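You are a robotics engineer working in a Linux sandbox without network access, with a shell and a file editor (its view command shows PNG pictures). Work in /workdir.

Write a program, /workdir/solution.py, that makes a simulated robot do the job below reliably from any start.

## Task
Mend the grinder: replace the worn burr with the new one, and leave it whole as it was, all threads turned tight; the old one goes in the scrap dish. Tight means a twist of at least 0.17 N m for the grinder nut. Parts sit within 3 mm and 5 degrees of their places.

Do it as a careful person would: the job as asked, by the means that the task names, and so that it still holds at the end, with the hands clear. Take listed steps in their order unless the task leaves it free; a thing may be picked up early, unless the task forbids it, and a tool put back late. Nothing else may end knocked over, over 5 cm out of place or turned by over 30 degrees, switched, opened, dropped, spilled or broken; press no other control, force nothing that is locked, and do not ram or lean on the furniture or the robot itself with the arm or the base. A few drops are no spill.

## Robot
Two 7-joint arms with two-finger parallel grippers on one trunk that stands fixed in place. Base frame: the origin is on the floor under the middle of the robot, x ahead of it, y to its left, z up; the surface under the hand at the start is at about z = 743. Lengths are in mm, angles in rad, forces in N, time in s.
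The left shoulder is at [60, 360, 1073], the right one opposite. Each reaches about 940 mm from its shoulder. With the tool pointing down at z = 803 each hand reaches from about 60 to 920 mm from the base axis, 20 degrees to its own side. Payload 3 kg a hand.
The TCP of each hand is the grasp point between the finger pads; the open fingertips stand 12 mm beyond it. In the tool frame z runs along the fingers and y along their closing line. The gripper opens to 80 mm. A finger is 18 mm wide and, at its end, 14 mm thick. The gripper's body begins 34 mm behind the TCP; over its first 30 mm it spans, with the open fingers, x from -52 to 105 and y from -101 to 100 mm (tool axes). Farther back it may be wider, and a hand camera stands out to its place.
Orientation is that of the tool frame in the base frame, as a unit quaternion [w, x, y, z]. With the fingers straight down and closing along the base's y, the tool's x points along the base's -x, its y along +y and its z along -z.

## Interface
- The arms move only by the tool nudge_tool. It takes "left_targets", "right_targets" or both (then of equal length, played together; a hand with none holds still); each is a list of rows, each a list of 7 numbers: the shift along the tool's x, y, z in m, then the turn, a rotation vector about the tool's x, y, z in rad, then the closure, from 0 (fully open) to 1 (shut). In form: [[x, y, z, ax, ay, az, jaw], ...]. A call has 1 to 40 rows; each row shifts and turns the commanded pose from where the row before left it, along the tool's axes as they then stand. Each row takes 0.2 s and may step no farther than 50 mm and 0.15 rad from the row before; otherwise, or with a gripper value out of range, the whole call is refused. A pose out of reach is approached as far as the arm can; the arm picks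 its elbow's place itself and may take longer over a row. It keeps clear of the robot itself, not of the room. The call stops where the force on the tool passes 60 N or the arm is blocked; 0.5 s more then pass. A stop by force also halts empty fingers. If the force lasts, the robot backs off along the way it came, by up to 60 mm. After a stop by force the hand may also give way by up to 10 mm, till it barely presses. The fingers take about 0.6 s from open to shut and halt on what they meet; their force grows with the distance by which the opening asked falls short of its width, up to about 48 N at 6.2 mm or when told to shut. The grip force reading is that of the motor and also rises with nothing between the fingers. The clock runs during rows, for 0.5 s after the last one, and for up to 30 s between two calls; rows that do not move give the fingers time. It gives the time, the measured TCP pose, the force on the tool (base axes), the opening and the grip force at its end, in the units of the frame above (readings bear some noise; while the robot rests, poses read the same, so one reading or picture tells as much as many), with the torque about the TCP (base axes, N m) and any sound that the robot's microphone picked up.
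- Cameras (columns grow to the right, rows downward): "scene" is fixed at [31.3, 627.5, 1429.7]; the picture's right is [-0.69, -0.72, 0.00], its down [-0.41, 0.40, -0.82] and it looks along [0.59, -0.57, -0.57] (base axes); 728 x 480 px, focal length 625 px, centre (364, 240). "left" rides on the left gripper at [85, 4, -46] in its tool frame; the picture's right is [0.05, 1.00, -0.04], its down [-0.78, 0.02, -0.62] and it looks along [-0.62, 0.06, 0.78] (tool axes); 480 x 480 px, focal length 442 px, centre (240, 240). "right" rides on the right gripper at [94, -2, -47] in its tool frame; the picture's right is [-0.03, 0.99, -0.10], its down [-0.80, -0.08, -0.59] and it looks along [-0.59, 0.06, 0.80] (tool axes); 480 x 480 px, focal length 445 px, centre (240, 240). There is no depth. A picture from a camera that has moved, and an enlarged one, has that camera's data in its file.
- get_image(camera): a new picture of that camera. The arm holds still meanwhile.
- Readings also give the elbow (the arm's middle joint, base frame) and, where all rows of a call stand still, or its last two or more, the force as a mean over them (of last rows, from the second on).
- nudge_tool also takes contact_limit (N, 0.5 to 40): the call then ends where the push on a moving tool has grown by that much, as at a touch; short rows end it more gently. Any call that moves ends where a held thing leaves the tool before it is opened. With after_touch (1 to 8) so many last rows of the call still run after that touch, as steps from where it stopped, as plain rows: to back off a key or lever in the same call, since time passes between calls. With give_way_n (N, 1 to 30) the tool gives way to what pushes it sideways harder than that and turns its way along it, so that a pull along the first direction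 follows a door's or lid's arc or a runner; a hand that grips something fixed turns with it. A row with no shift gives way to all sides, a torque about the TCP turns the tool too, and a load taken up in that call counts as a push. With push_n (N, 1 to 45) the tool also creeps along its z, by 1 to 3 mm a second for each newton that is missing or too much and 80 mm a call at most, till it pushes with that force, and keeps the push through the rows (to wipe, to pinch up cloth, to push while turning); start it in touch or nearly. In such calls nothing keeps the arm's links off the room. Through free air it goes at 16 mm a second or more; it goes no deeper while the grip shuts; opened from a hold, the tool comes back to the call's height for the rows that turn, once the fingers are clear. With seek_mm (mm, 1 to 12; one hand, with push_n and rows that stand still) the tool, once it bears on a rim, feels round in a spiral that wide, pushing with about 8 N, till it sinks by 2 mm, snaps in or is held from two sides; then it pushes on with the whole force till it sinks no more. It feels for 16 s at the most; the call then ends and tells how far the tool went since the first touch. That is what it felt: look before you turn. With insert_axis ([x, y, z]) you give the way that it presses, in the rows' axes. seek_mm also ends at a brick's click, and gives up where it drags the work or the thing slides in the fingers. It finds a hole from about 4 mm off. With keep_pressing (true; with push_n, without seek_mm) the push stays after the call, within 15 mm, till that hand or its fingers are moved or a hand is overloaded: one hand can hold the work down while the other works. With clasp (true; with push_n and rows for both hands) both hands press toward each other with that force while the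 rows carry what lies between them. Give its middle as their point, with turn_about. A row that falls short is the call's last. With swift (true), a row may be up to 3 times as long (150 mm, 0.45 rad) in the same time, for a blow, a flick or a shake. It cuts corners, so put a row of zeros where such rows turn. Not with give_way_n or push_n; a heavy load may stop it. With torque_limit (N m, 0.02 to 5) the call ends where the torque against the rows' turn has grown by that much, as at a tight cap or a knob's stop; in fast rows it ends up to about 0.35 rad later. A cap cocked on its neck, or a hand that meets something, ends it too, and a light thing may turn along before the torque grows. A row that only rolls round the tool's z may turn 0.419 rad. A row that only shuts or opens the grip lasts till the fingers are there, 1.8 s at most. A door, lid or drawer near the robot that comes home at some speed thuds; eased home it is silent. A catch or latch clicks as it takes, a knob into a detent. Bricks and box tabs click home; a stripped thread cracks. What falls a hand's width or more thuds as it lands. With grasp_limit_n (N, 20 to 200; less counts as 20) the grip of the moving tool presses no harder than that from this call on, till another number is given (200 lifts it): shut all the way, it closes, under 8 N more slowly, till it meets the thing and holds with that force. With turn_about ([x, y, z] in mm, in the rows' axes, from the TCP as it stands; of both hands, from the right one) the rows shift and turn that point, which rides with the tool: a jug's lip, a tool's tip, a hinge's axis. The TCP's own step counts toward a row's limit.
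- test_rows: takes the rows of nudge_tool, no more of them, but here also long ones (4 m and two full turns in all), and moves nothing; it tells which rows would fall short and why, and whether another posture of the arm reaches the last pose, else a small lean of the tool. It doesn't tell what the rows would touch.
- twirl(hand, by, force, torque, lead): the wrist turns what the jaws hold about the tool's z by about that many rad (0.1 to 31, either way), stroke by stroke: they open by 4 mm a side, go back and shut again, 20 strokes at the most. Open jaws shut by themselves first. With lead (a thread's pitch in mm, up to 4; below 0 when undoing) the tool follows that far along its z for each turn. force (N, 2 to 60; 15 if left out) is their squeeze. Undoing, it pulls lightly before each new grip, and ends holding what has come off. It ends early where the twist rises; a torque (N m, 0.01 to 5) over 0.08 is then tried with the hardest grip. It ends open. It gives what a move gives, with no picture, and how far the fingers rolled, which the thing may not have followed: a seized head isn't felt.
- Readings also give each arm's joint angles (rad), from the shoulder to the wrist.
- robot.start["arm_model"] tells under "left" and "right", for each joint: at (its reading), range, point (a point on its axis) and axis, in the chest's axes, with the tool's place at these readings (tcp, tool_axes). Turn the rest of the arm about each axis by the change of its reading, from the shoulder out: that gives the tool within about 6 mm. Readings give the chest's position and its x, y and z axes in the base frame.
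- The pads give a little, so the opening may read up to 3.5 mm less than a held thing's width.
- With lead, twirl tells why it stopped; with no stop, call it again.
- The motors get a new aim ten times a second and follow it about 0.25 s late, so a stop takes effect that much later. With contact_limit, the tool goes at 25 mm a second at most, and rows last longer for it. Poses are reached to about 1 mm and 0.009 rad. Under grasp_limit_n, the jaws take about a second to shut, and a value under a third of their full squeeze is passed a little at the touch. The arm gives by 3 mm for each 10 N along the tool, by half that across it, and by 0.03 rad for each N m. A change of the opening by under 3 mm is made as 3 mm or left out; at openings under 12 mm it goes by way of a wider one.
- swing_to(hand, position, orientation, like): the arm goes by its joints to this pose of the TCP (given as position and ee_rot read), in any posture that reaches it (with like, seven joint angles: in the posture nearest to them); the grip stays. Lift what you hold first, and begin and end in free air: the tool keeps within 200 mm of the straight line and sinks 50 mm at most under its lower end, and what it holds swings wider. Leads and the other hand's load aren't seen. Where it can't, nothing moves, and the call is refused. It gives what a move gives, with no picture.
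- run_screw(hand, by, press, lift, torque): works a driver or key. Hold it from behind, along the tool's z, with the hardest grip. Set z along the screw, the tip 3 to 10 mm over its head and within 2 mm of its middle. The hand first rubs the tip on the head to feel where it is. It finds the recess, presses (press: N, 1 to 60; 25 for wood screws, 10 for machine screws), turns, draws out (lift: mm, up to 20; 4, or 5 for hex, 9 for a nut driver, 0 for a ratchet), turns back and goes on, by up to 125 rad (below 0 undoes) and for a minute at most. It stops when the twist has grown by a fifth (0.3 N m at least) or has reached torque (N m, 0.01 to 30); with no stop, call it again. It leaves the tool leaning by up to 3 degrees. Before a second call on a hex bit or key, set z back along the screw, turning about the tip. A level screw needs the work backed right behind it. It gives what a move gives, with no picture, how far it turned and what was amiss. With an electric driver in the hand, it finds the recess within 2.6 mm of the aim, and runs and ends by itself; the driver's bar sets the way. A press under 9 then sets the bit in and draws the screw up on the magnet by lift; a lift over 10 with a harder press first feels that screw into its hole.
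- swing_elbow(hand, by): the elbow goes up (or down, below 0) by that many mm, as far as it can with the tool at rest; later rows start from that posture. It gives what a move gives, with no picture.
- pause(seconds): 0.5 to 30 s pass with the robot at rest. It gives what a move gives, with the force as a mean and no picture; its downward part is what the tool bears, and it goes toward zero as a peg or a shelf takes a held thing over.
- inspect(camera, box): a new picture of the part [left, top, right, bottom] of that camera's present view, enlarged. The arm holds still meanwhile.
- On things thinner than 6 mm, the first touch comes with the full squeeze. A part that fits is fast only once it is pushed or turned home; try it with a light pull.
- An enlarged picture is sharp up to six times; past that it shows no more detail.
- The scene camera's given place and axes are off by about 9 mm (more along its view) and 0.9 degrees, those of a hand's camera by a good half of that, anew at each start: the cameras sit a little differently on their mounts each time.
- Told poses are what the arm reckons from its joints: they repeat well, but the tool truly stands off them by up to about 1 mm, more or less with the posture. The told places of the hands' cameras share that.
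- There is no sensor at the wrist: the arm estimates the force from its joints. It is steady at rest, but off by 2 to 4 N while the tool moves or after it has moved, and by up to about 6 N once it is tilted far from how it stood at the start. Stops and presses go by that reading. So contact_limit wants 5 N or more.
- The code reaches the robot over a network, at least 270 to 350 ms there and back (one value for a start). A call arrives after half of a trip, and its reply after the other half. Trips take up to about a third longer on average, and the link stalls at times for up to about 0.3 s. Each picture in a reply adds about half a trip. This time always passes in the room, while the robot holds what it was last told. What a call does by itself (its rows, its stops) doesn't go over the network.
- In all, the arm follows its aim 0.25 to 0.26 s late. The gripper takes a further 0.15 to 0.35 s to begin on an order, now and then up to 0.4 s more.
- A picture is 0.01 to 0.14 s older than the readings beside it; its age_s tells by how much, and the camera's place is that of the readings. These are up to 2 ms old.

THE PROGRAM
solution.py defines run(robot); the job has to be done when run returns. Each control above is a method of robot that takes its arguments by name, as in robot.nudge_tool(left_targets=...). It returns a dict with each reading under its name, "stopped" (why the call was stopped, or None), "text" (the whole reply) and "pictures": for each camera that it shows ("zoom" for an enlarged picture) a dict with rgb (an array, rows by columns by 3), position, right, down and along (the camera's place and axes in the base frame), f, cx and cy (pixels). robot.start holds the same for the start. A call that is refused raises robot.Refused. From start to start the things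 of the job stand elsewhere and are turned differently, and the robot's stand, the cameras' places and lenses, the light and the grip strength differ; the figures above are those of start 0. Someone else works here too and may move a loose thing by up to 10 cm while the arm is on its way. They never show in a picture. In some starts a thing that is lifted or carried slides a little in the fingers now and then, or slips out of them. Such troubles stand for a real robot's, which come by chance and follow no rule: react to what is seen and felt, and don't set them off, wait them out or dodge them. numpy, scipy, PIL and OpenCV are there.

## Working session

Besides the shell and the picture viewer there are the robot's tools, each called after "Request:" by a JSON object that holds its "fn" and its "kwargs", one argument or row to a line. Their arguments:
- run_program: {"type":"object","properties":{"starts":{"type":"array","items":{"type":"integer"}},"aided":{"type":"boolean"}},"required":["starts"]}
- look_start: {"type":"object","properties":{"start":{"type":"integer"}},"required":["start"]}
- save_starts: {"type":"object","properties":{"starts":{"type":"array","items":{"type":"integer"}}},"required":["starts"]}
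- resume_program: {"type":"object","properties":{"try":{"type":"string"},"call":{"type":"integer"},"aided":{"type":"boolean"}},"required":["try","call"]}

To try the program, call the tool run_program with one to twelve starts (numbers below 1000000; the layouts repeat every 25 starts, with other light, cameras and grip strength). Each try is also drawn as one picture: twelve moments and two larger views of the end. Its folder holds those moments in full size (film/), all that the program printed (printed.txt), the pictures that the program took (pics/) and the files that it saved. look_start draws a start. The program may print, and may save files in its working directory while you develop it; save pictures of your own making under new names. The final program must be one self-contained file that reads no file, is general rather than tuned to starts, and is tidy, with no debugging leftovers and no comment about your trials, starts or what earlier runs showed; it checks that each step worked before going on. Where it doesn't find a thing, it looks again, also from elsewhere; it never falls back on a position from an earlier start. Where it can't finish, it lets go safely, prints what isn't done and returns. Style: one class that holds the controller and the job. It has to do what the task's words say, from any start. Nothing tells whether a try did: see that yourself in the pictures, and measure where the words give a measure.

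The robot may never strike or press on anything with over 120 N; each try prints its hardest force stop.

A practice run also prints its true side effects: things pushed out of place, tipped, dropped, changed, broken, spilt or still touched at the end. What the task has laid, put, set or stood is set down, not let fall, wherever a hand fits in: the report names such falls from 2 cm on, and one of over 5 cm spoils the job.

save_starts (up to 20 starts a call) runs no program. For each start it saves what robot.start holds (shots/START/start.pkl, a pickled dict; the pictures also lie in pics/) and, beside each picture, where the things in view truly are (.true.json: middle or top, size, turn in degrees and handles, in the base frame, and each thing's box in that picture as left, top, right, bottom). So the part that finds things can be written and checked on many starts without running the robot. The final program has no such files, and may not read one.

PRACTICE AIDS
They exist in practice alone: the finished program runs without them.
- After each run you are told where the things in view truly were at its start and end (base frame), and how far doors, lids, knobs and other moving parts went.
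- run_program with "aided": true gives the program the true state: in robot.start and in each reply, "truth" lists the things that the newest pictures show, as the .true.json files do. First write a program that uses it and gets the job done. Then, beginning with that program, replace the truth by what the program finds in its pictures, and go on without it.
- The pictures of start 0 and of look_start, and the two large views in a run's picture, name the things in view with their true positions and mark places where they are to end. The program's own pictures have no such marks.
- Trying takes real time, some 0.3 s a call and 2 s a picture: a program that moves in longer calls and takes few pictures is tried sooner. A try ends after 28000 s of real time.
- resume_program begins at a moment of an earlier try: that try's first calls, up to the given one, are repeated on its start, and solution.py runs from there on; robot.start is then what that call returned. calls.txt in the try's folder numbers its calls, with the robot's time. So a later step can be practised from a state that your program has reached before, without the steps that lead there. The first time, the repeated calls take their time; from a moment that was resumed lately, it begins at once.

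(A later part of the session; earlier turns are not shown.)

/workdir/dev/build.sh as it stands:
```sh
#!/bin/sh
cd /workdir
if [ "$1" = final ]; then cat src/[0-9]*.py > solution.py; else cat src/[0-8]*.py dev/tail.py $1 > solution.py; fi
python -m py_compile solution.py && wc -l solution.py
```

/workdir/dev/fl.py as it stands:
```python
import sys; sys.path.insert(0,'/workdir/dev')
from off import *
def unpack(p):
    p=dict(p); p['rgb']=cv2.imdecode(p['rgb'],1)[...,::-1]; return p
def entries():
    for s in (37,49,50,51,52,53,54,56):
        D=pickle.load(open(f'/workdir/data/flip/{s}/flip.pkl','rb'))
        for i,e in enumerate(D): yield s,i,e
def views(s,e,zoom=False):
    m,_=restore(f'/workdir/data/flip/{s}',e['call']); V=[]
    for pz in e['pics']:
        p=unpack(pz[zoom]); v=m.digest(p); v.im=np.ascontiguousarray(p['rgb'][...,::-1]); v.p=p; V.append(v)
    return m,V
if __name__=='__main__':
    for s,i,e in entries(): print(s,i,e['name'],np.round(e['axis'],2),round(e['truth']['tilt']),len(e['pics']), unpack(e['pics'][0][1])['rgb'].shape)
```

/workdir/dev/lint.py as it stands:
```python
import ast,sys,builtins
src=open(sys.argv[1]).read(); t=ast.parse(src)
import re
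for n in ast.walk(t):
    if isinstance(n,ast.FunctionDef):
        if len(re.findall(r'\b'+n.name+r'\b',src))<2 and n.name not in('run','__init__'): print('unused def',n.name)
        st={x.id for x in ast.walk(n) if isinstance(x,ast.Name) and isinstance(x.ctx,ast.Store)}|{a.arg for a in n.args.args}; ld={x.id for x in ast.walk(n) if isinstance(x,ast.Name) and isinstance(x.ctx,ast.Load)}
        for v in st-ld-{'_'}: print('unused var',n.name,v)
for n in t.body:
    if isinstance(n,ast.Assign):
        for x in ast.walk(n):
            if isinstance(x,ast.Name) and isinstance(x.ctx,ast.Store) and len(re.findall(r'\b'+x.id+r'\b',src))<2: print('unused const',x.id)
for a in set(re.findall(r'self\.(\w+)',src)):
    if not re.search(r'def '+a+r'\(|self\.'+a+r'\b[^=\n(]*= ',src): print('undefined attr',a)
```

```bash
cd /workdir && dev/build.sh final && python dev/lint.py solution.py; diff solution.py data/solution_v10.py; cp solution.py data/solution_v11.py; cp -r src data/src_v11
```

```text
1575 solution.py
626,627c626
<         """Poses, a row apart, that lead through the stops and over whatever stands in the way.
<         The barrel is brought down early and carried low, since it can topple and roll away."""
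---
>         """Poses, a row apart, that lead through the stops and over whatever stands in the way."""
635,636d633
<         if hand == 'right' and self.held and self.held.kind == 'barrel':
<             path[1:, 2] = np.minimum(path[1:, 2], path[-1, 2])
```

Request:
{"fn": "run_program", "kwargs": {
  "starts": [210,211,212,213,214,215,216,217,218,219,220,221]
}}

```text
start 210: the program ran to its end; ended at 913 s after 362 calls; force stops 0; side effects: none; picture: runs/063_start210/film.png
truly, at the start (base frame, mm): grinder foot middle [501.0, 32.0, 825.0], turned -81.0 degrees; burr middle [401.0, 138.0, 760.0], turned -119.0 degrees; grinder barrel middle [501.0, 32.0, 813.0], turned -81.0 degrees; grinder head middle [501.0, 32.0, 873.0], turned -81.0 degrees; grinder nut middle [501.0, 32.0, 903.0], turned -163.0 degrees; mill scrap top [558.0, 224.0, 750.0], turned 105.0 degrees; scrap dish middle [558.0, 224.0, 752.0], turned 105.0 degrees; spares dish middle [424.0, 132.0, 752.0], turned -66.0 degrees
truly, at the end (base frame, mm): grinder foot middle [503.0, 29.0, 825.0], turned -81.0 degrees; grinder barrel middle [502.0, 31.0, 813.0], turned -70.0 degrees; grinder head middle [503.0, 30.0, 873.0], turned -70.0 degrees; grinder nut middle [503.0, 29.0, 902.0], turned -15.0 degrees; worn burr middle [560.0, 224.0, 760.0], turned -40.0 degrees; mill scrap top [558.0, 224.0, 750.0], turned 105.0 degrees; spares dish middle [424.0, 132.0, 752.0], turned -66.0 degrees; scrap dish middle [558.0, 224.0, 752.0], turned 105.0 degrees
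The grinder is mended.

start 211: the program ran to its end; ended at 860 s after 354 calls; force stops 0; side effects: none; picture: runs/063_start211/film.png
truly, at the start (base frame, mm): grinder foot middle [514.0, -140.0, 813.0], turned -116.0 degrees; burr middle [384.0, -16.0, 744.0], turned -72.0 degrees; grinder barrel middle [514.0, -140.0, 801.0], turned -116.0 degrees; grinder head middle [514.0, -140.0, 864.0], turned -116.0 degrees; grinder nut middle [514.0, -140.0, 895.0], turned 177.0 degrees; mill scrap top [552.0, 15.0, 734.0], turned -97.0 degrees; scrap dish middle [552.0, 15.0, 736.0], turned -97.0 degrees
truly, at the end (base frame, mm): grinder foot middle [516.0, -143.0, 813.0], turned -117.0 degrees; grinder barrel middle [516.0, -144.0, 801.0], turned -108.0 degrees; grinder head middle [515.0, -143.0, 864.0], turned -108.0 degrees; grinder nut middle [516.0, -143.0, 894.0], turned -142.0 degrees; worn burr middle [552.0, 14.0, 744.0], turned -55.0 degrees; mill scrap top [552.0, 15.0, 734.0], turned -97.0 degrees; scrap dish middle [552.0, 15.0, 736.0], turned -97.0 degrees; spares dish middle [412.0, -21.0, 736.0], turned -107.0 degrees
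The grinder is mended.

start 212: the program ran to its end; ended at 914 s after 370 calls; force stops 0; side effects: none; picture: runs/063_start212/film.png
truly, at the start (base frame, mm): grinder foot middle [513.0, 28.0, 818.0], turned -41.0 degrees; burr middle [336.0, 95.0, 751.0], turned -8.0 degrees; grinder barrel middle [513.0, 28.0, 806.0], turned -41.0 degrees; grinder head middle [513.0, 28.0, 868.0], turned -41.0 degrees; grinder nut middle [513.0, 28.0, 897.0], turned -41.0 degrees; mill scrap top [521.0, 143.0, 742.0], turned -74.0 degrees; scrap dish middle [521.0, 143.0, 744.0], turned -74.0 degrees
truly, at the end (base frame, mm): grinder foot middle [515.0, 26.0, 818.0], turned -41.0 degrees; grinder barrel middle [516.0, 25.0, 806.0], turned -30.0 degrees; grinder head middle [515.0, 26.0, 868.0], turned -31.0 degrees; grinder nut middle [515.0, 26.0, 897.0], turned -41.0 degrees; worn burr middle [522.0, 145.0, 751.0], turned -146.0 degrees; mill scrap top [521.0, 143.0, 742.0], turned -74.0 degrees; scrap dish middle [521.0, 143.0, 744.0], turned -74.0 degrees; spares dish middle [347.0, 82.0, 744.0], turned -67.0 degrees; grinder leaflet middle [825.0, 114.0, 874.0], turned -78.0 degrees
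The grinder is mended.

start 213: the program ran to its end; ended at 836 s after 347 calls; force stops 0; side effects: none; picture: runs/063_start213/film.png
truly, at the start (base frame, mm): grinder foot middle [347.0, -161.0, 828.0], turned -85.0 degrees; burr middle [385.0, 0.0, 761.0], turned 37.0 degrees; grinder barrel middle [347.0, -161.0, 816.0], turned -85.0 degrees; grinder head middle [347.0, -161.0, 877.0], turned -85.0 degrees; grinder nut middle [347.0, -161.0, 906.0], turned -85.0 degrees; mill scrap top [520.0, -149.0, 752.0], turned -133.0 degrees; spares dish middle [372.0, -7.0, 754.0], turned -98.0 degrees; scrap dish middle [520.0, -149.0, 754.0], turned -133.0 degrees
truly, at the end (base frame, mm): grinder foot middle [347.0, -164.0, 828.0], turned -85.0 degrees; grinder barrel middle [348.0, -164.0, 816.0], turned -49.0 degrees; grinder head middle [348.0, -165.0, 877.0], turned -75.0 degrees; grinder nut middle [347.0, -164.0, 906.0], turned -85.0 degrees; worn burr middle [521.0, -146.0, 761.0], turned 21.0 degrees; mill scrap top [520.0, -149.0, 752.0], turned -133.0 degrees; spares dish middle [372.0, -7.0, 754.0], turned -98.0 degrees; scrap dish middle [520.0, -149.0, 754.0], turned -133.0 degrees
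The grinder is mended.

start 214: the program ran to its end; ended at 956 s after 386 calls; force stops 0; side effects: none; picture: runs/063_start214/film.png
truly, at the start (base frame, mm): grinder foot middle [713.0, -97.0, 811.0], turned -3.0 degrees; burr middle [525.0, -7.0, 746.0], turned -18.0 degrees; grinder barrel middle [713.0, -97.0, 799.0], turned -3.0 degrees; grinder head middle [713.0, -97.0, 859.0], turned -3.0 degrees; grinder nut middle [713.0, -97.0, 887.0], turned -3.0 degrees; mill scrap top [699.0, 134.0, 737.0], turned -19.0 degrees; scrap dish middle [699.0, 134.0, 739.0], turned -19.0 degrees; spares dish middle [543.0, -27.0, 739.0], turned -36.0 degrees
truly, at the end (base frame, mm): grinder foot middle [718.0, -103.0, 811.0], turned -6.0 degrees; burr middle [718.0, -103.0, 762.0], turned -26.0 degrees; grinder barrel middle [718.0, -103.0, 799.0], turned 13.0 degrees; grinder head middle [718.0, -103.0, 859.0], turned 1.0 degrees; grinder nut middle [718.0, -103.0, 887.0], turned 0.0 degrees; worn burr middle [698.0, 132.0, 746.0], turned -21.0 degrees; mill scrap top [699.0, 134.0, 737.0], turned -19.0 degrees; spares dish middle [543.0, -27.0, 739.0], turned -35.0 degrees
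Trying again: the head slipped out of the fingers.
The grinder is mended.

start 215: the program ran to its end; ended at 862 s after 344 calls; force stops 0; side effects: none; picture: runs/063_start215/film.png
truly, at the start (base frame, mm): grinder foot middle [579.0, 74.0, 820.0], turned -83.0 degrees; burr middle [460.0, 78.0, 753.0], turned -166.0 degrees; grinder barrel middle [579.0, 74.0, 808.0], turned -83.0 degrees; grinder head middle [579.0, 74.0, 870.0], turned -83.0 degrees; grinder nut middle [579.0, 74.0, 899.0], turned -83.0 degrees; mill scrap top [685.0, 120.0, 744.0], turned -66.0 degrees; spares dish middle [467.0, 97.0, 746.0], turned -36.0 degrees; scrap dish middle [685.0, 120.0, 746.0], turned -66.0 degrees
truly, at the end (base frame, mm): grinder foot middle [582.0, 72.0, 820.0], turned -83.0 degrees; grinder barrel middle [581.0, 72.0, 808.0], turned -73.0 degrees; grinder head middle [582.0, 73.0, 870.0], turned -77.0 degrees; grinder nut middle [582.0, 72.0, 899.0], turned -31.0 degrees; worn burr middle [686.0, 119.0, 753.0], turned -75.0 degrees; mill scrap top [685.0, 120.0, 744.0], turned -66.0 degrees; spares dish middle [467.0, 97.0, 746.0], turned -36.0 degrees; scrap dish middle [685.0, 120.0, 746.0], turned -66.0 degrees
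The grinder is mended.

start 216: the program ran to its end; ended at 1072 s after 437 calls; force stops 0; side effects: none; picture: runs/063_start216/film.png
truly, at the start (base frame, mm): grinder foot middle [714.0, -8.0, 814.0], turned -96.0 degrees; burr middle [504.0, 39.0, 750.0], turned -7.0 degrees; grinder barrel middle [714.0, -8.0, 802.0], turned -96.0 degrees; grinder head middle [714.0, -8.0, 861.0], turned -96.0 degrees; grinder nut middle [714.0, -8.0, 890.0], turned -144.0 degrees; mill scrap top [744.0, 132.0, 741.0], turned -77.0 degrees; spares dish middle [520.0, 14.0, 743.0], turned -130.0 degrees; scrap dish middle [744.0, 132.0, 743.0], turned -77.0 degrees
truly, at the end (base frame, mm): grinder foot middle [716.0, -11.0, 814.0], turned -98.0 degrees; grinder barrel middle [718.0, -12.0, 802.0], turned -87.0 degrees; grinder head middle [717.0, -11.0, 861.0], turned -87.0 degrees; grinder nut middle [716.0, -11.0, 888.0], turned -117.0 degrees; worn burr middle [743.0, 131.0, 750.0], turned -82.0 degrees; mill scrap top [744.0, 132.0, 741.0], turned -77.0 degrees; spares dish middle [520.0, 14.0, 743.0], turned -130.0 degrees; scrap dish middle [744.0, 132.0, 743.0], turned -77.0 degrees
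Trying again: the nut slipped out of the fingers.
The grinder is mended.

start 217: the program ran to its end; ended at 811 s after 340 calls; force stops 0; side effects: none; picture: runs/063_start217/film.png
truly, at the start (base frame, mm): grinder foot middle [554.0, -223.0, 826.0], turned -75.0 degrees; burr middle [412.0, 19.0, 762.0], turned 17.0 degrees; grinder barrel middle [554.0, -223.0, 814.0], turned -75.0 degrees; grinder head middle [554.0, -223.0, 873.0], turned -75.0 degrees; grinder nut middle [554.0, -223.0, 902.0], turned 167.0 degrees; mill scrap top [570.0, -58.0, 753.0], turned -129.0 degrees; spares dish middle [426.0, 26.0, 755.0], turned -118.0 degrees
truly, at the end (base frame, mm): grinder foot middle [554.0, -225.0, 826.0], turned -73.0 degrees; burr middle [554.0, -225.0, 778.0], turned 18.0 degrees; grinder barrel middle [554.0, -225.0, 814.0], turned -62.0 degrees; grinder head middle [555.0, -226.0, 873.0], turned -62.0 degrees; grinder nut middle [554.0, -225.0, 901.0], turned -72.0 degrees; worn burr middle [571.0, -59.0, 762.0], turned -11.0 degrees; mill scrap top [570.0, -58.0, 753.0], turned -129.0 degrees; scrap dish middle [570.0, -58.0, 755.0], turned -129.0 degrees; grinder leaflet middle [924.0, -146.0, 886.0], turned -94.0 degrees
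The grinder is mended.

start 218: the program ran to its end; ended at 951 s after 392 calls; force stops 0; side effects: none; picture: runs/063_start218/film.png
truly, at the start (base frame, mm): grinder foot middle [505.0, -95.0, 820.0], turned -114.0 degrees; burr middle [375.0, 54.0, 751.0], turned -157.0 degrees; grinder barrel middle [505.0, -95.0, 808.0], turned -114.0 degrees; grinder head middle [505.0, -95.0, 871.0], turned -114.0 degrees; grinder nut middle [505.0, -95.0, 901.0], turned -143.0 degrees; mill scrap top [545.0, 61.0, 742.0], turned -24.0 degrees; box leaflet middle [784.0, -504.0, 875.0], turned -98.0 degrees; scrap dish middle [545.0, 61.0, 744.0], turned -24.0 degrees
truly, at the end (base frame, mm): grinder foot middle [506.0, -98.0, 820.0], turned -115.0 degrees; grinder barrel middle [506.0, -99.0, 808.0], turned -109.0 degrees; grinder head middle [506.0, -99.0, 871.0], turned -118.0 degrees; grinder nut middle [506.0, -98.0, 900.0], turned -147.0 degrees; worn burr middle [544.0, 60.0, 751.0], turned -74.0 degrees; mill scrap top [545.0, 61.0, 742.0], turned -24.0 degrees; scrap dish middle [545.0, 61.0, 744.0], turned -24.0 degrees; grinder leaflet middle [847.0, -74.0, 875.0], turned -98.0 degrees; spares dish middle [392.0, 65.0, 744.0], turned -128.0 degrees
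Trying again: the head is not where it was.
The grinder is mended.

start 219: the program ran to its end; ended at 951 s after 375 calls; force stops 0; side effects: none; picture: runs/063_start219/film.png
truly, at the start (base frame, mm): grinder foot middle [533.0, -114.0, 811.0], turned -109.0 degrees; burr middle [479.0, 107.0, 745.0], turned 32.0 degrees; grinder barrel middle [533.0, -114.0, 799.0], turned -109.0 degrees; grinder head middle [533.0, -114.0, 860.0], turned -109.0 degrees; grinder nut middle [533.0, -114.0, 889.0], turned -109.0 degrees; mill scrap top [645.0, -18.0, 736.0], turned -94.0 degrees; scrap dish middle [645.0, -18.0, 738.0], turned -94.0 degrees; spares dish middle [466.0, 115.0, 738.0], turned -102.0 degrees; grinder leaflet middle [937.0, -65.0, 869.0], turned -96.0 degrees
truly, at the end (base frame, mm): grinder foot middle [536.0, -118.0, 811.0], turned -110.0 degrees; grinder barrel middle [537.0, -118.0, 799.0], turned -99.0 degrees; grinder head middle [536.0, -118.0, 860.0], turned -105.0 degrees; grinder nut middle [536.0, -118.0, 889.0], turned -144.0 degrees; worn burr middle [646.0, -16.0, 745.0], turned -96.0 degrees; mill scrap top [645.0, -18.0, 736.0], turned -94.0 degrees; scrap dish middle [645.0, -18.0, 738.0], turned -94.0 degrees
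The grinder is mended.

start 220: the program ran to its end; ended at 976 s after 391 calls; force stops 0; side effects: none; picture: runs/063_start220/film.png
truly, at the start (base frame, mm): grinder foot middle [587.0, -63.0, 824.0], turned -71.0 degrees; burr middle [398.0, 70.0, 759.0], turned 137.0 degrees; grinder barrel middle [587.0, -63.0, 813.0], turned -71.0 degrees; grinder head middle [587.0, -63.0, 873.0], turned -71.0 degrees; grinder nut middle [587.0, -63.0, 901.0], turned -71.0 degrees; mill scrap top [681.0, 127.0, 750.0], turned -71.0 degrees; scrap dish middle [681.0, 127.0, 752.0], turned -71.0 degrees; spares dish middle [412.0, 67.0, 752.0], turned -77.0 degrees
truly, at the end (base frame, mm): grinder foot middle [589.0, -66.0, 824.0], turned -72.0 degrees; grinder barrel middle [589.0, -66.0, 813.0], turned -62.0 degrees; grinder head middle [590.0, -66.0, 873.0], turned -53.0 degrees; grinder nut middle [589.0, -66.0, 901.0], turned 6.0 degrees; worn burr middle [683.0, 126.0, 759.0], turned 164.0 degrees; mill scrap top [681.0, 127.0, 750.0], turned -71.0 degrees; scrap dish middle [681.0, 127.0, 752.0], turned -71.0 degrees; spares dish middle [411.0, 66.0, 752.0], turned -77.0 degrees; grinder leaflet middle [925.0, 41.0, 883.0], turned -83.0 degrees
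Trying again: the head is not where it was.
The grinder is mended.

start 221: the program ran to its end; ended at 967 s after 406 calls; force stops 0; side effects: none; picture: runs/063_start221/film.png
truly, at the start (base frame, mm): grinder foot middle [598.0, -31.0, 829.0], turned -97.0 degrees; burr middle [678.0, 139.0, 759.0], turned -107.0 degrees; grinder barrel middle [598.0, -31.0, 817.0], turned -97.0 degrees; grinder head middle [598.0, -31.0, 881.0], turned -97.0 degrees; grinder nut middle [598.0, -31.0, 912.0], turned -135.0 degrees; mill scrap top [711.0, -96.0, 749.0], turned -50.0 degrees
truly, at the end (base frame, mm): grinder foot middle [601.0, -35.0, 829.0], turned -99.0 degrees; burr middle [602.0, -36.0, 777.0], turned -14.0 degrees; grinder barrel middle [603.0, -36.0, 817.0], turned -110.0 degrees; grinder head middle [602.0, -35.0, 881.0], turned -89.0 degrees; grinder nut middle [601.0, -35.0, 911.0], turned -8.0 degrees; worn burr middle [717.0, -94.0, 759.0], turned -74.0 degrees; mill scrap top [711.0, -96.0, 749.0], turned -50.0 degrees; scrap dish middle [711.0, -96.0, 751.0], turned -50.0 degrees; spares dish middle [687.0, 123.0, 751.0], turned -77.0 degrees
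Trying again: the nut slipped out of the fingers.
The grinder is mended.
```

```bash
cd /workdir
for f in runs/058_*/log.txt runs/036_*/log.txt; do echo "== $f $(grep -c ' twist ' $f)"; grep ' twist ' $f | tail -12 | awk '{printf "%s ", substr($4,1,1)}'; echo; grep "TRUE grinder nut" $f | tail -1 | cut -c1-100;  grep "TRUE grinder foot" $f | tail -1 | cut -c1-100; done; cat dev/tw.py dev/nutz.py dev/ends.py
```

```text
== runs/058_start107/log.txt 32
F F F F F F F T T T T T 
#265 636s     TRUE grinder nut [479.0, 55.0, 905.0] tilt 0 yaw -46.0
== runs/058_start132/log.txt 32
F F F F F F F T T T T T 
#313 728s     TRUE grinder nut [476.0, 54.0, 905.0] tilt 0 yaw -34.0
#250 593s     TRUE grinder foot [477.0, 55.0, 825.0] tilt 1 yaw -113.0
== runs/058_start136/log.txt 32
F F F F F F F T T T T T 
#315 757s     TRUE grinder nut [516.0, -144.0, 900.0] tilt 0 yaw 24.0
== runs/058_start139/log.txt 32
F F F F F F F T T T T T 
#520 1234s     TRUE grinder nut [717.0, -101.0, 893.0] tilt 0 yaw -142.0
== runs/058_start157/log.txt 33
F F F F F F F T T T T T 
#284 671s     TRUE grinder nut [479.0, 56.0, 905.0] tilt 0 yaw -6.0
== runs/058_start161/log.txt 32
F F F F F F F T T T T T 
#268 658s     TRUE grinder nut [515.0, -141.0, 900.0] tilt 0 yaw 56.0
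== runs/058_start164/log.txt 32
F F F F F F F T T T T T 
#298 722s     TRUE grinder nut [714.0, -98.0, 893.0] tilt 0 yaw 176.0
== runs/058_start182/log.txt 32
F F F F F F F T T T T T 
#266 648s     TRUE grinder nut [479.0, 56.0, 905.0] tilt 0 yaw -9.0
== runs/036_start100/log.txt 36
F F F F F F F T T T T T 
#266 665s     TRUE grinder nut [401.0, 60.0, 905.0] tilt 0 yaw -31.0
== runs/036_start101/log.txt 30
F F F F F F F T T T T T 
#260 626s     TRUE grinder nut [501.0, -81.0, 899.0] tilt 0 yaw -63.0
== runs/036_start74/log.txt 36
F T F F F F F T T T T T 
#373 949s     TRUE grinder nut [537.0, -76.0, 886.0] tilt 0 yaw -99.0
#373 949s     TRUE grinder foot [537.0, -76.0, 809.0] tilt 0 yaw -117.0
== runs/036_start79/log.txt 33
F F F F T F F T T T T F 
#300 754s     TRUE grinder nut [588.0, -86.0, 912.0] tilt 0 yaw 129.0
== runs/036_start81/log.txt 32
F F F F F F F T T T T T 
#363 929s     TRUE grinder nut [767.0, -18.0, 896.0] tilt 0 yaw -131.0
#363 929s     TRUE grinder foot [767.0, -18.0, 821.0] tilt 0 yaw -74.0
== runs/036_start85/log.txt 35
F F F F F F F T T T T T 
#276 691s     TRUE grinder nut [503.0, 31.0, 909.0] tilt 0 yaw 6.0
== runs/036_start86/log.txt 32
F F F F F F F T T T T T 
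#276 685s     TRUE grinder nut [515.0, -141.0, 900.0] tilt 0 yaw -93.0
== runs/036_start87/log.txt 34
F F F F F F F T T T T T 
#276 708s     TRUE grinder nut [515.0, 27.0, 904.0] tilt 0 yaw -126.0
== runs/036_start91/log.txt 35
F F F F F F F T T T T T 
#501 1244s     TRUE grinder nut [718.0, -14.0, 888.0] tilt 0 yaw -121.0
#501 1244s     TRUE grinder foot [718.0, -14.0, 814.0] tilt 0 yaw -98.0
== runs/036_start95/log.txt 33
F F F F F F F T T T T T 
#273 722s     TRUE grinder nut [590.0, -64.0, 908.0] tilt 0 yaw 137.0
== runs/036_start96/log.txt 26
F F F F F F F T T T T T 
#266 646s     TRUE grinder nut [597.0, -33.0, 916.0] tilt 0 yaw -112.0
== runs/036_start97/log.txt 32
F F F F F F F T T T T F 
#264 661s     TRUE grinder nut [563.0, 24.0, 904.0] tilt 0 yaw -70.0
import sys,re
for run in sys.argv[1:]:
    L=open(f'/workdir/runs/{run}/log.txt').read().split('\n'); out=[]; last=None; rows=[]
    for i,l in enumerate(L):
        if 'twist' in l:
            w=l.split(); tz=[float(re.search(r'Tz (\S+)',L[i-k])[1]) for k in (2,1)]; op=re.search(r'op (\S+)',L[i-2])[1]
            z=float(re.search(r'\[ *\S+ +\S+ +(\S+?)\]',L[i-2])[1])
            rel=float(w[6])-float(w[7]) if len(w)>7 else 0; d=0 if last is None else (last-rel+90)%360-90; last=rel
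            rows.append((d,tz,op,z,w[7] if len(w)>7 else ''))
        elif rows and ('tighten' in l and ' . ' not in l): break
    if not rows: continue
    k=next((i for i,r in enumerate(rows) if i and r[0]<20),len(rows)-3)
    print(run[4:],'op',rows[k][2],'z',rows[k][3],'foot',rows[0][4],rows[min(k+8,len(rows)-1)][4],' '.join(f"{r[0]:.0f}:{100*r[1][0]:.0f}/{100*r[1][1]:.0f}" for r in rows[max(0,k-6):k+10]))
import sys,re,numpy as np
for run in sys.argv[1:]:
    A=open(f'/workdir/runs/{run}/log.txt').read(); sc=float(re.search(r'END scale (\S+)',A)[1]); L=[l for l in A.split('\n') if ' . ' in l]; out=[]
    g=lambda l:[np.array(x.split(),float) for x in re.findall(r'\[(.*?)\]',l)[:4]]
    for i,l in enumerate(L):
        if 'grip>grip r' in l: z=g(l)[0][2]
        if 'feel_down' in l and 'screw_on>work_nut' in L[i+1]:
            a,b=g(l),g(L[i+1]); r=160.8*sc+z; out.append(f"{r-a[0][2]:.1f}/{r-b[0][2]:.1f}({b[3][2]:.0f})")
    print(run[9:],f'{sc:.3f}',*out)
import sys; sys.path.insert(0,'/workdir/dev')
from fl import *
from copy import copy
from multiprocessing import Pool
cv2.setNumThreads(1)
E=[(s,i,e) for s,i,e in entries() if 'burr' not in e['name'] and s!=53]
def one(k):
    s,i,e=E[k]; kind=e['name']
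    m,V=views(s,e,True); _,N=views(s,e,False); V,N=V[:2],N[:2]
    p0=m.part(kind,e['base'],e['axis']); out=[]
    for p in (m.part(kind,p0.base,p0.axis),m.part(kind,2*m.middle(p0)-p0.base,-p0.axis)):
        n=[copy(x) for x in N]; v=[copy(x) for x in V]
        m.fit(n,[p],[12,9,6,4,3,2,2],shift=(10,10,5),tilt=.2); a0=np.mean([m.agreement(x,[p]) for x in n])
        for a,b in zip(v,n): a.error=b.error
        m.fit(v,[p],[12,9,6,4,4],shift=(10,10,5),tilt=.2); a1=np.mean([m.agreement(x,[p]) for x in v])
        c=sum((m.agreement(x,[p])-0.3)*len(m.outline(x,[p])[0]) for x in v)
        out.append((a0,a1,c,sum((m.agreement(x,[p])-0.3)*len(m.outline(x,[p])[0]) for x in n)))
    o=np.array(out)
    return kind,e['truth']['tilt'],f"{s}/{i} normal {o[0,0]:.2f} {o[0,0]-o[1,0]:+.2f} zoom {o[0,1]:.2f} {o[0,1]-o[1,1]:+.2f} count {o[0,2]:.0f} {o[1,2]/o[0,2]:.2f} ncount {o[1,3]/o[0,3]:.2f}"
with Pool(2) as P:
    for r in sorted(P.map(one,range(len(E)))): print(*r)
```

```bash
cd /workdir && cat dev/x_twist.py; ls -d runs/027*; for f in runs/027*/printed.txt; do echo == $f; tail -25 $f | cut -c1-200; done | head -120
```

```text
def by_truth(m):
    T = m.robot.T; f = T['grinder foot']
    m.scale = f['size'][2] / 160.8; m.table = f['centre'][2] - f['size'][2] / 2
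    m.things = {p.kind: p for p in m.whole_grinder(np.array([*f['centre'][:2], m.table]))}
def RESUME(m):
    by_truth(m); T = m.robot.T; m.spot = lambda *a, **k: True; m.look = lambda: None
    m.go(REST['left'], hand='left'); m.steady()
    nut = m.things['nut']; nut.base[2] += 1.5
    lo = m.steadying[3] + 2 * np.pi - STROKE / 2; hi = lo + STROKE
    grasp = pose(nut.base + UP * GRASP['nut'], lo); m.opening['right'] = m.width(nut) + 12
    m.travel(backed(grasp), then=[grasp]); m.close_on('nut', grasp); m.held = None; m.things['nut'] = nut
    yaw = lambda: int(T['grinder nut']['yaw'] - T['grinder foot']['yaw'])
    tz = lambda: int(100 * m.state['right_ft_torque'][2])
    def undo():
        for _ in range(2): m.work_nut(m.new_grip(lo) + m.roll(-STROKE, 0))
        m.log('RES undone', yaw())
    m.log('RES start', yaw()); undo()
    for k in range(4):
        m.work_nut(m.new_grip(hi) + m.roll(0, 0, rows=4)); out = [f'{yaw()}:{tz()}']
        for j in range(10):
            m.work_nut(m.roll(0.14, 0, rows=1) + m.roll(0, 0, rows=3)); out.append(f'{yaw()}:{tz()}')
        m.log('RES steps', *out)
    m.log('TEXT', m.state['text'])
    undo()
    for k in range(7):
        m.work_nut(m.new_grip(hi)); st = m.nudge('right', m.roll(STROKE, 0, rows=6), torque_limit=0.3); a = tz(); y = yaw(); h = hi - m.here()[3]; why = m.state['stopped']
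        m.state = m.robot.pause(seconds=1); b = tz(); m.grip(m.width(nut) + 10); m.state = m.robot.pause(seconds=1)
        m.log('RES limit', st, round(h, 2), y, a, b, tz())
    m.log('TEXT', why)
    undo()
    for k in range(4):
        m.work_nut(m.new_grip(hi))
        m.state = m.robot.twirl(hand='right', by=1.3, force=40, torque=0.3, lead=1.08); m.aim = {h: m.measured(h) for h in m.aim}; m.opening['right'] = m.state['right_opening']
        txt = [l for l in m.state['text'].split('\n') if not l.startswith(('left_', 'right_', 'time_s', 'chest'))]
        h = hi - m.here()[3]; m.grip(m.width(nut) + 12); m.log('RES twirl', round(h, 2), yaw(), m.state['left_ft_force'][2], *txt)
runs/027_start12
runs/027_start16
runs/027_start18
runs/027_start22
runs/027_start3
runs/027_start9
== runs/027_start12/printed.txt
Traceback (most recent call last):
  File "solution.py", line 1372, in run
    pickle.dump(dict(saves=m.saves, start=robot.start), open('state.pkl', 'wb'))
    ~~~~~~~~~~~^^^^^^^^^^^^^^^^^^^^^^^^^^^^^^^^^^^^^^^^^^^^^^^^^^^^^^^^^^^^^^^^^
AttributeError: Can't get local object 'RESUME.<locals>.<lambda>'
== runs/027_start16/printed.txt
Traceback (most recent call last):
  File "solution.py", line 1372, in run
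    pickle.dump(dict(saves=m.saves, start=robot.start), open('state.pkl', 'wb'))
    ~~~~~~~~~~~^^^^^^^^^^^^^^^^^^^^^^^^^^^^^^^^^^^^^^^^^^^^^^^^^^^^^^^^^^^^^^^^^
AttributeError: Can't get local object 'RESUME.<locals>.<lambda>'
== runs/027_start18/printed.txt
Traceback (most recent call last):
  File "solution.py", line 1372, in run
    pickle.dump(dict(saves=m.saves, start=robot.start), open('state.pkl', 'wb'))
    ~~~~~~~~~~~^^^^^^^^^^^^^^^^^^^^^^^^^^^^^^^^^^^^^^^^^^^^^^^^^^^^^^^^^^^^^^^^^
AttributeError: Can't get local object 'RESUME.<locals>.<lambda>'
== runs/027_start22/printed.txt
Traceback (most recent call last):
  File "solution.py", line 1372, in run
    pickle.dump(dict(saves=m.saves, start=robot.start), open('state.pkl', 'wb'))
    ~~~~~~~~~~~^^^^^^^^^^^^^^^^^^^^^^^^^^^^^^^^^^^^^^^^^^^^^^^^^^^^^^^^^^^^^^^^^
AttributeError: Can't get local object 'RESUME.<locals>.<lambda>'
== runs/027_start3/printed.txt
Traceback (most recent call last):
  File "solution.py", line 1372, in run
    pickle.dump(dict(saves=m.saves, start=robot.start), open('state.pkl', 'wb'))
    ~~~~~~~~~~~^^^^^^^^^^^^^^^^^^^^^^^^^^^^^^^^^^^^^^^^^^^^^^^^^^^^^^^^^^^^^^^^^
AttributeError: Can't get local object 'RESUME.<locals>.<lambda>'
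== runs/027_start9/printed.txt
Traceback (most recent call last):
  File "solution.py", line 1372, in run
    pickle.dump(dict(saves=m.saves, start=robot.start), open('state.pkl', 'wb'))
    ~~~~~~~~~~~^^^^^^^^^^^^^^^^^^^^^^^^^^^^^^^^^^^^^^^^^^^^^^^^^^^^^^^^^^^^^^^^^
AttributeError: Can't get local object 'RESUME.<locals>.<lambda>'
```

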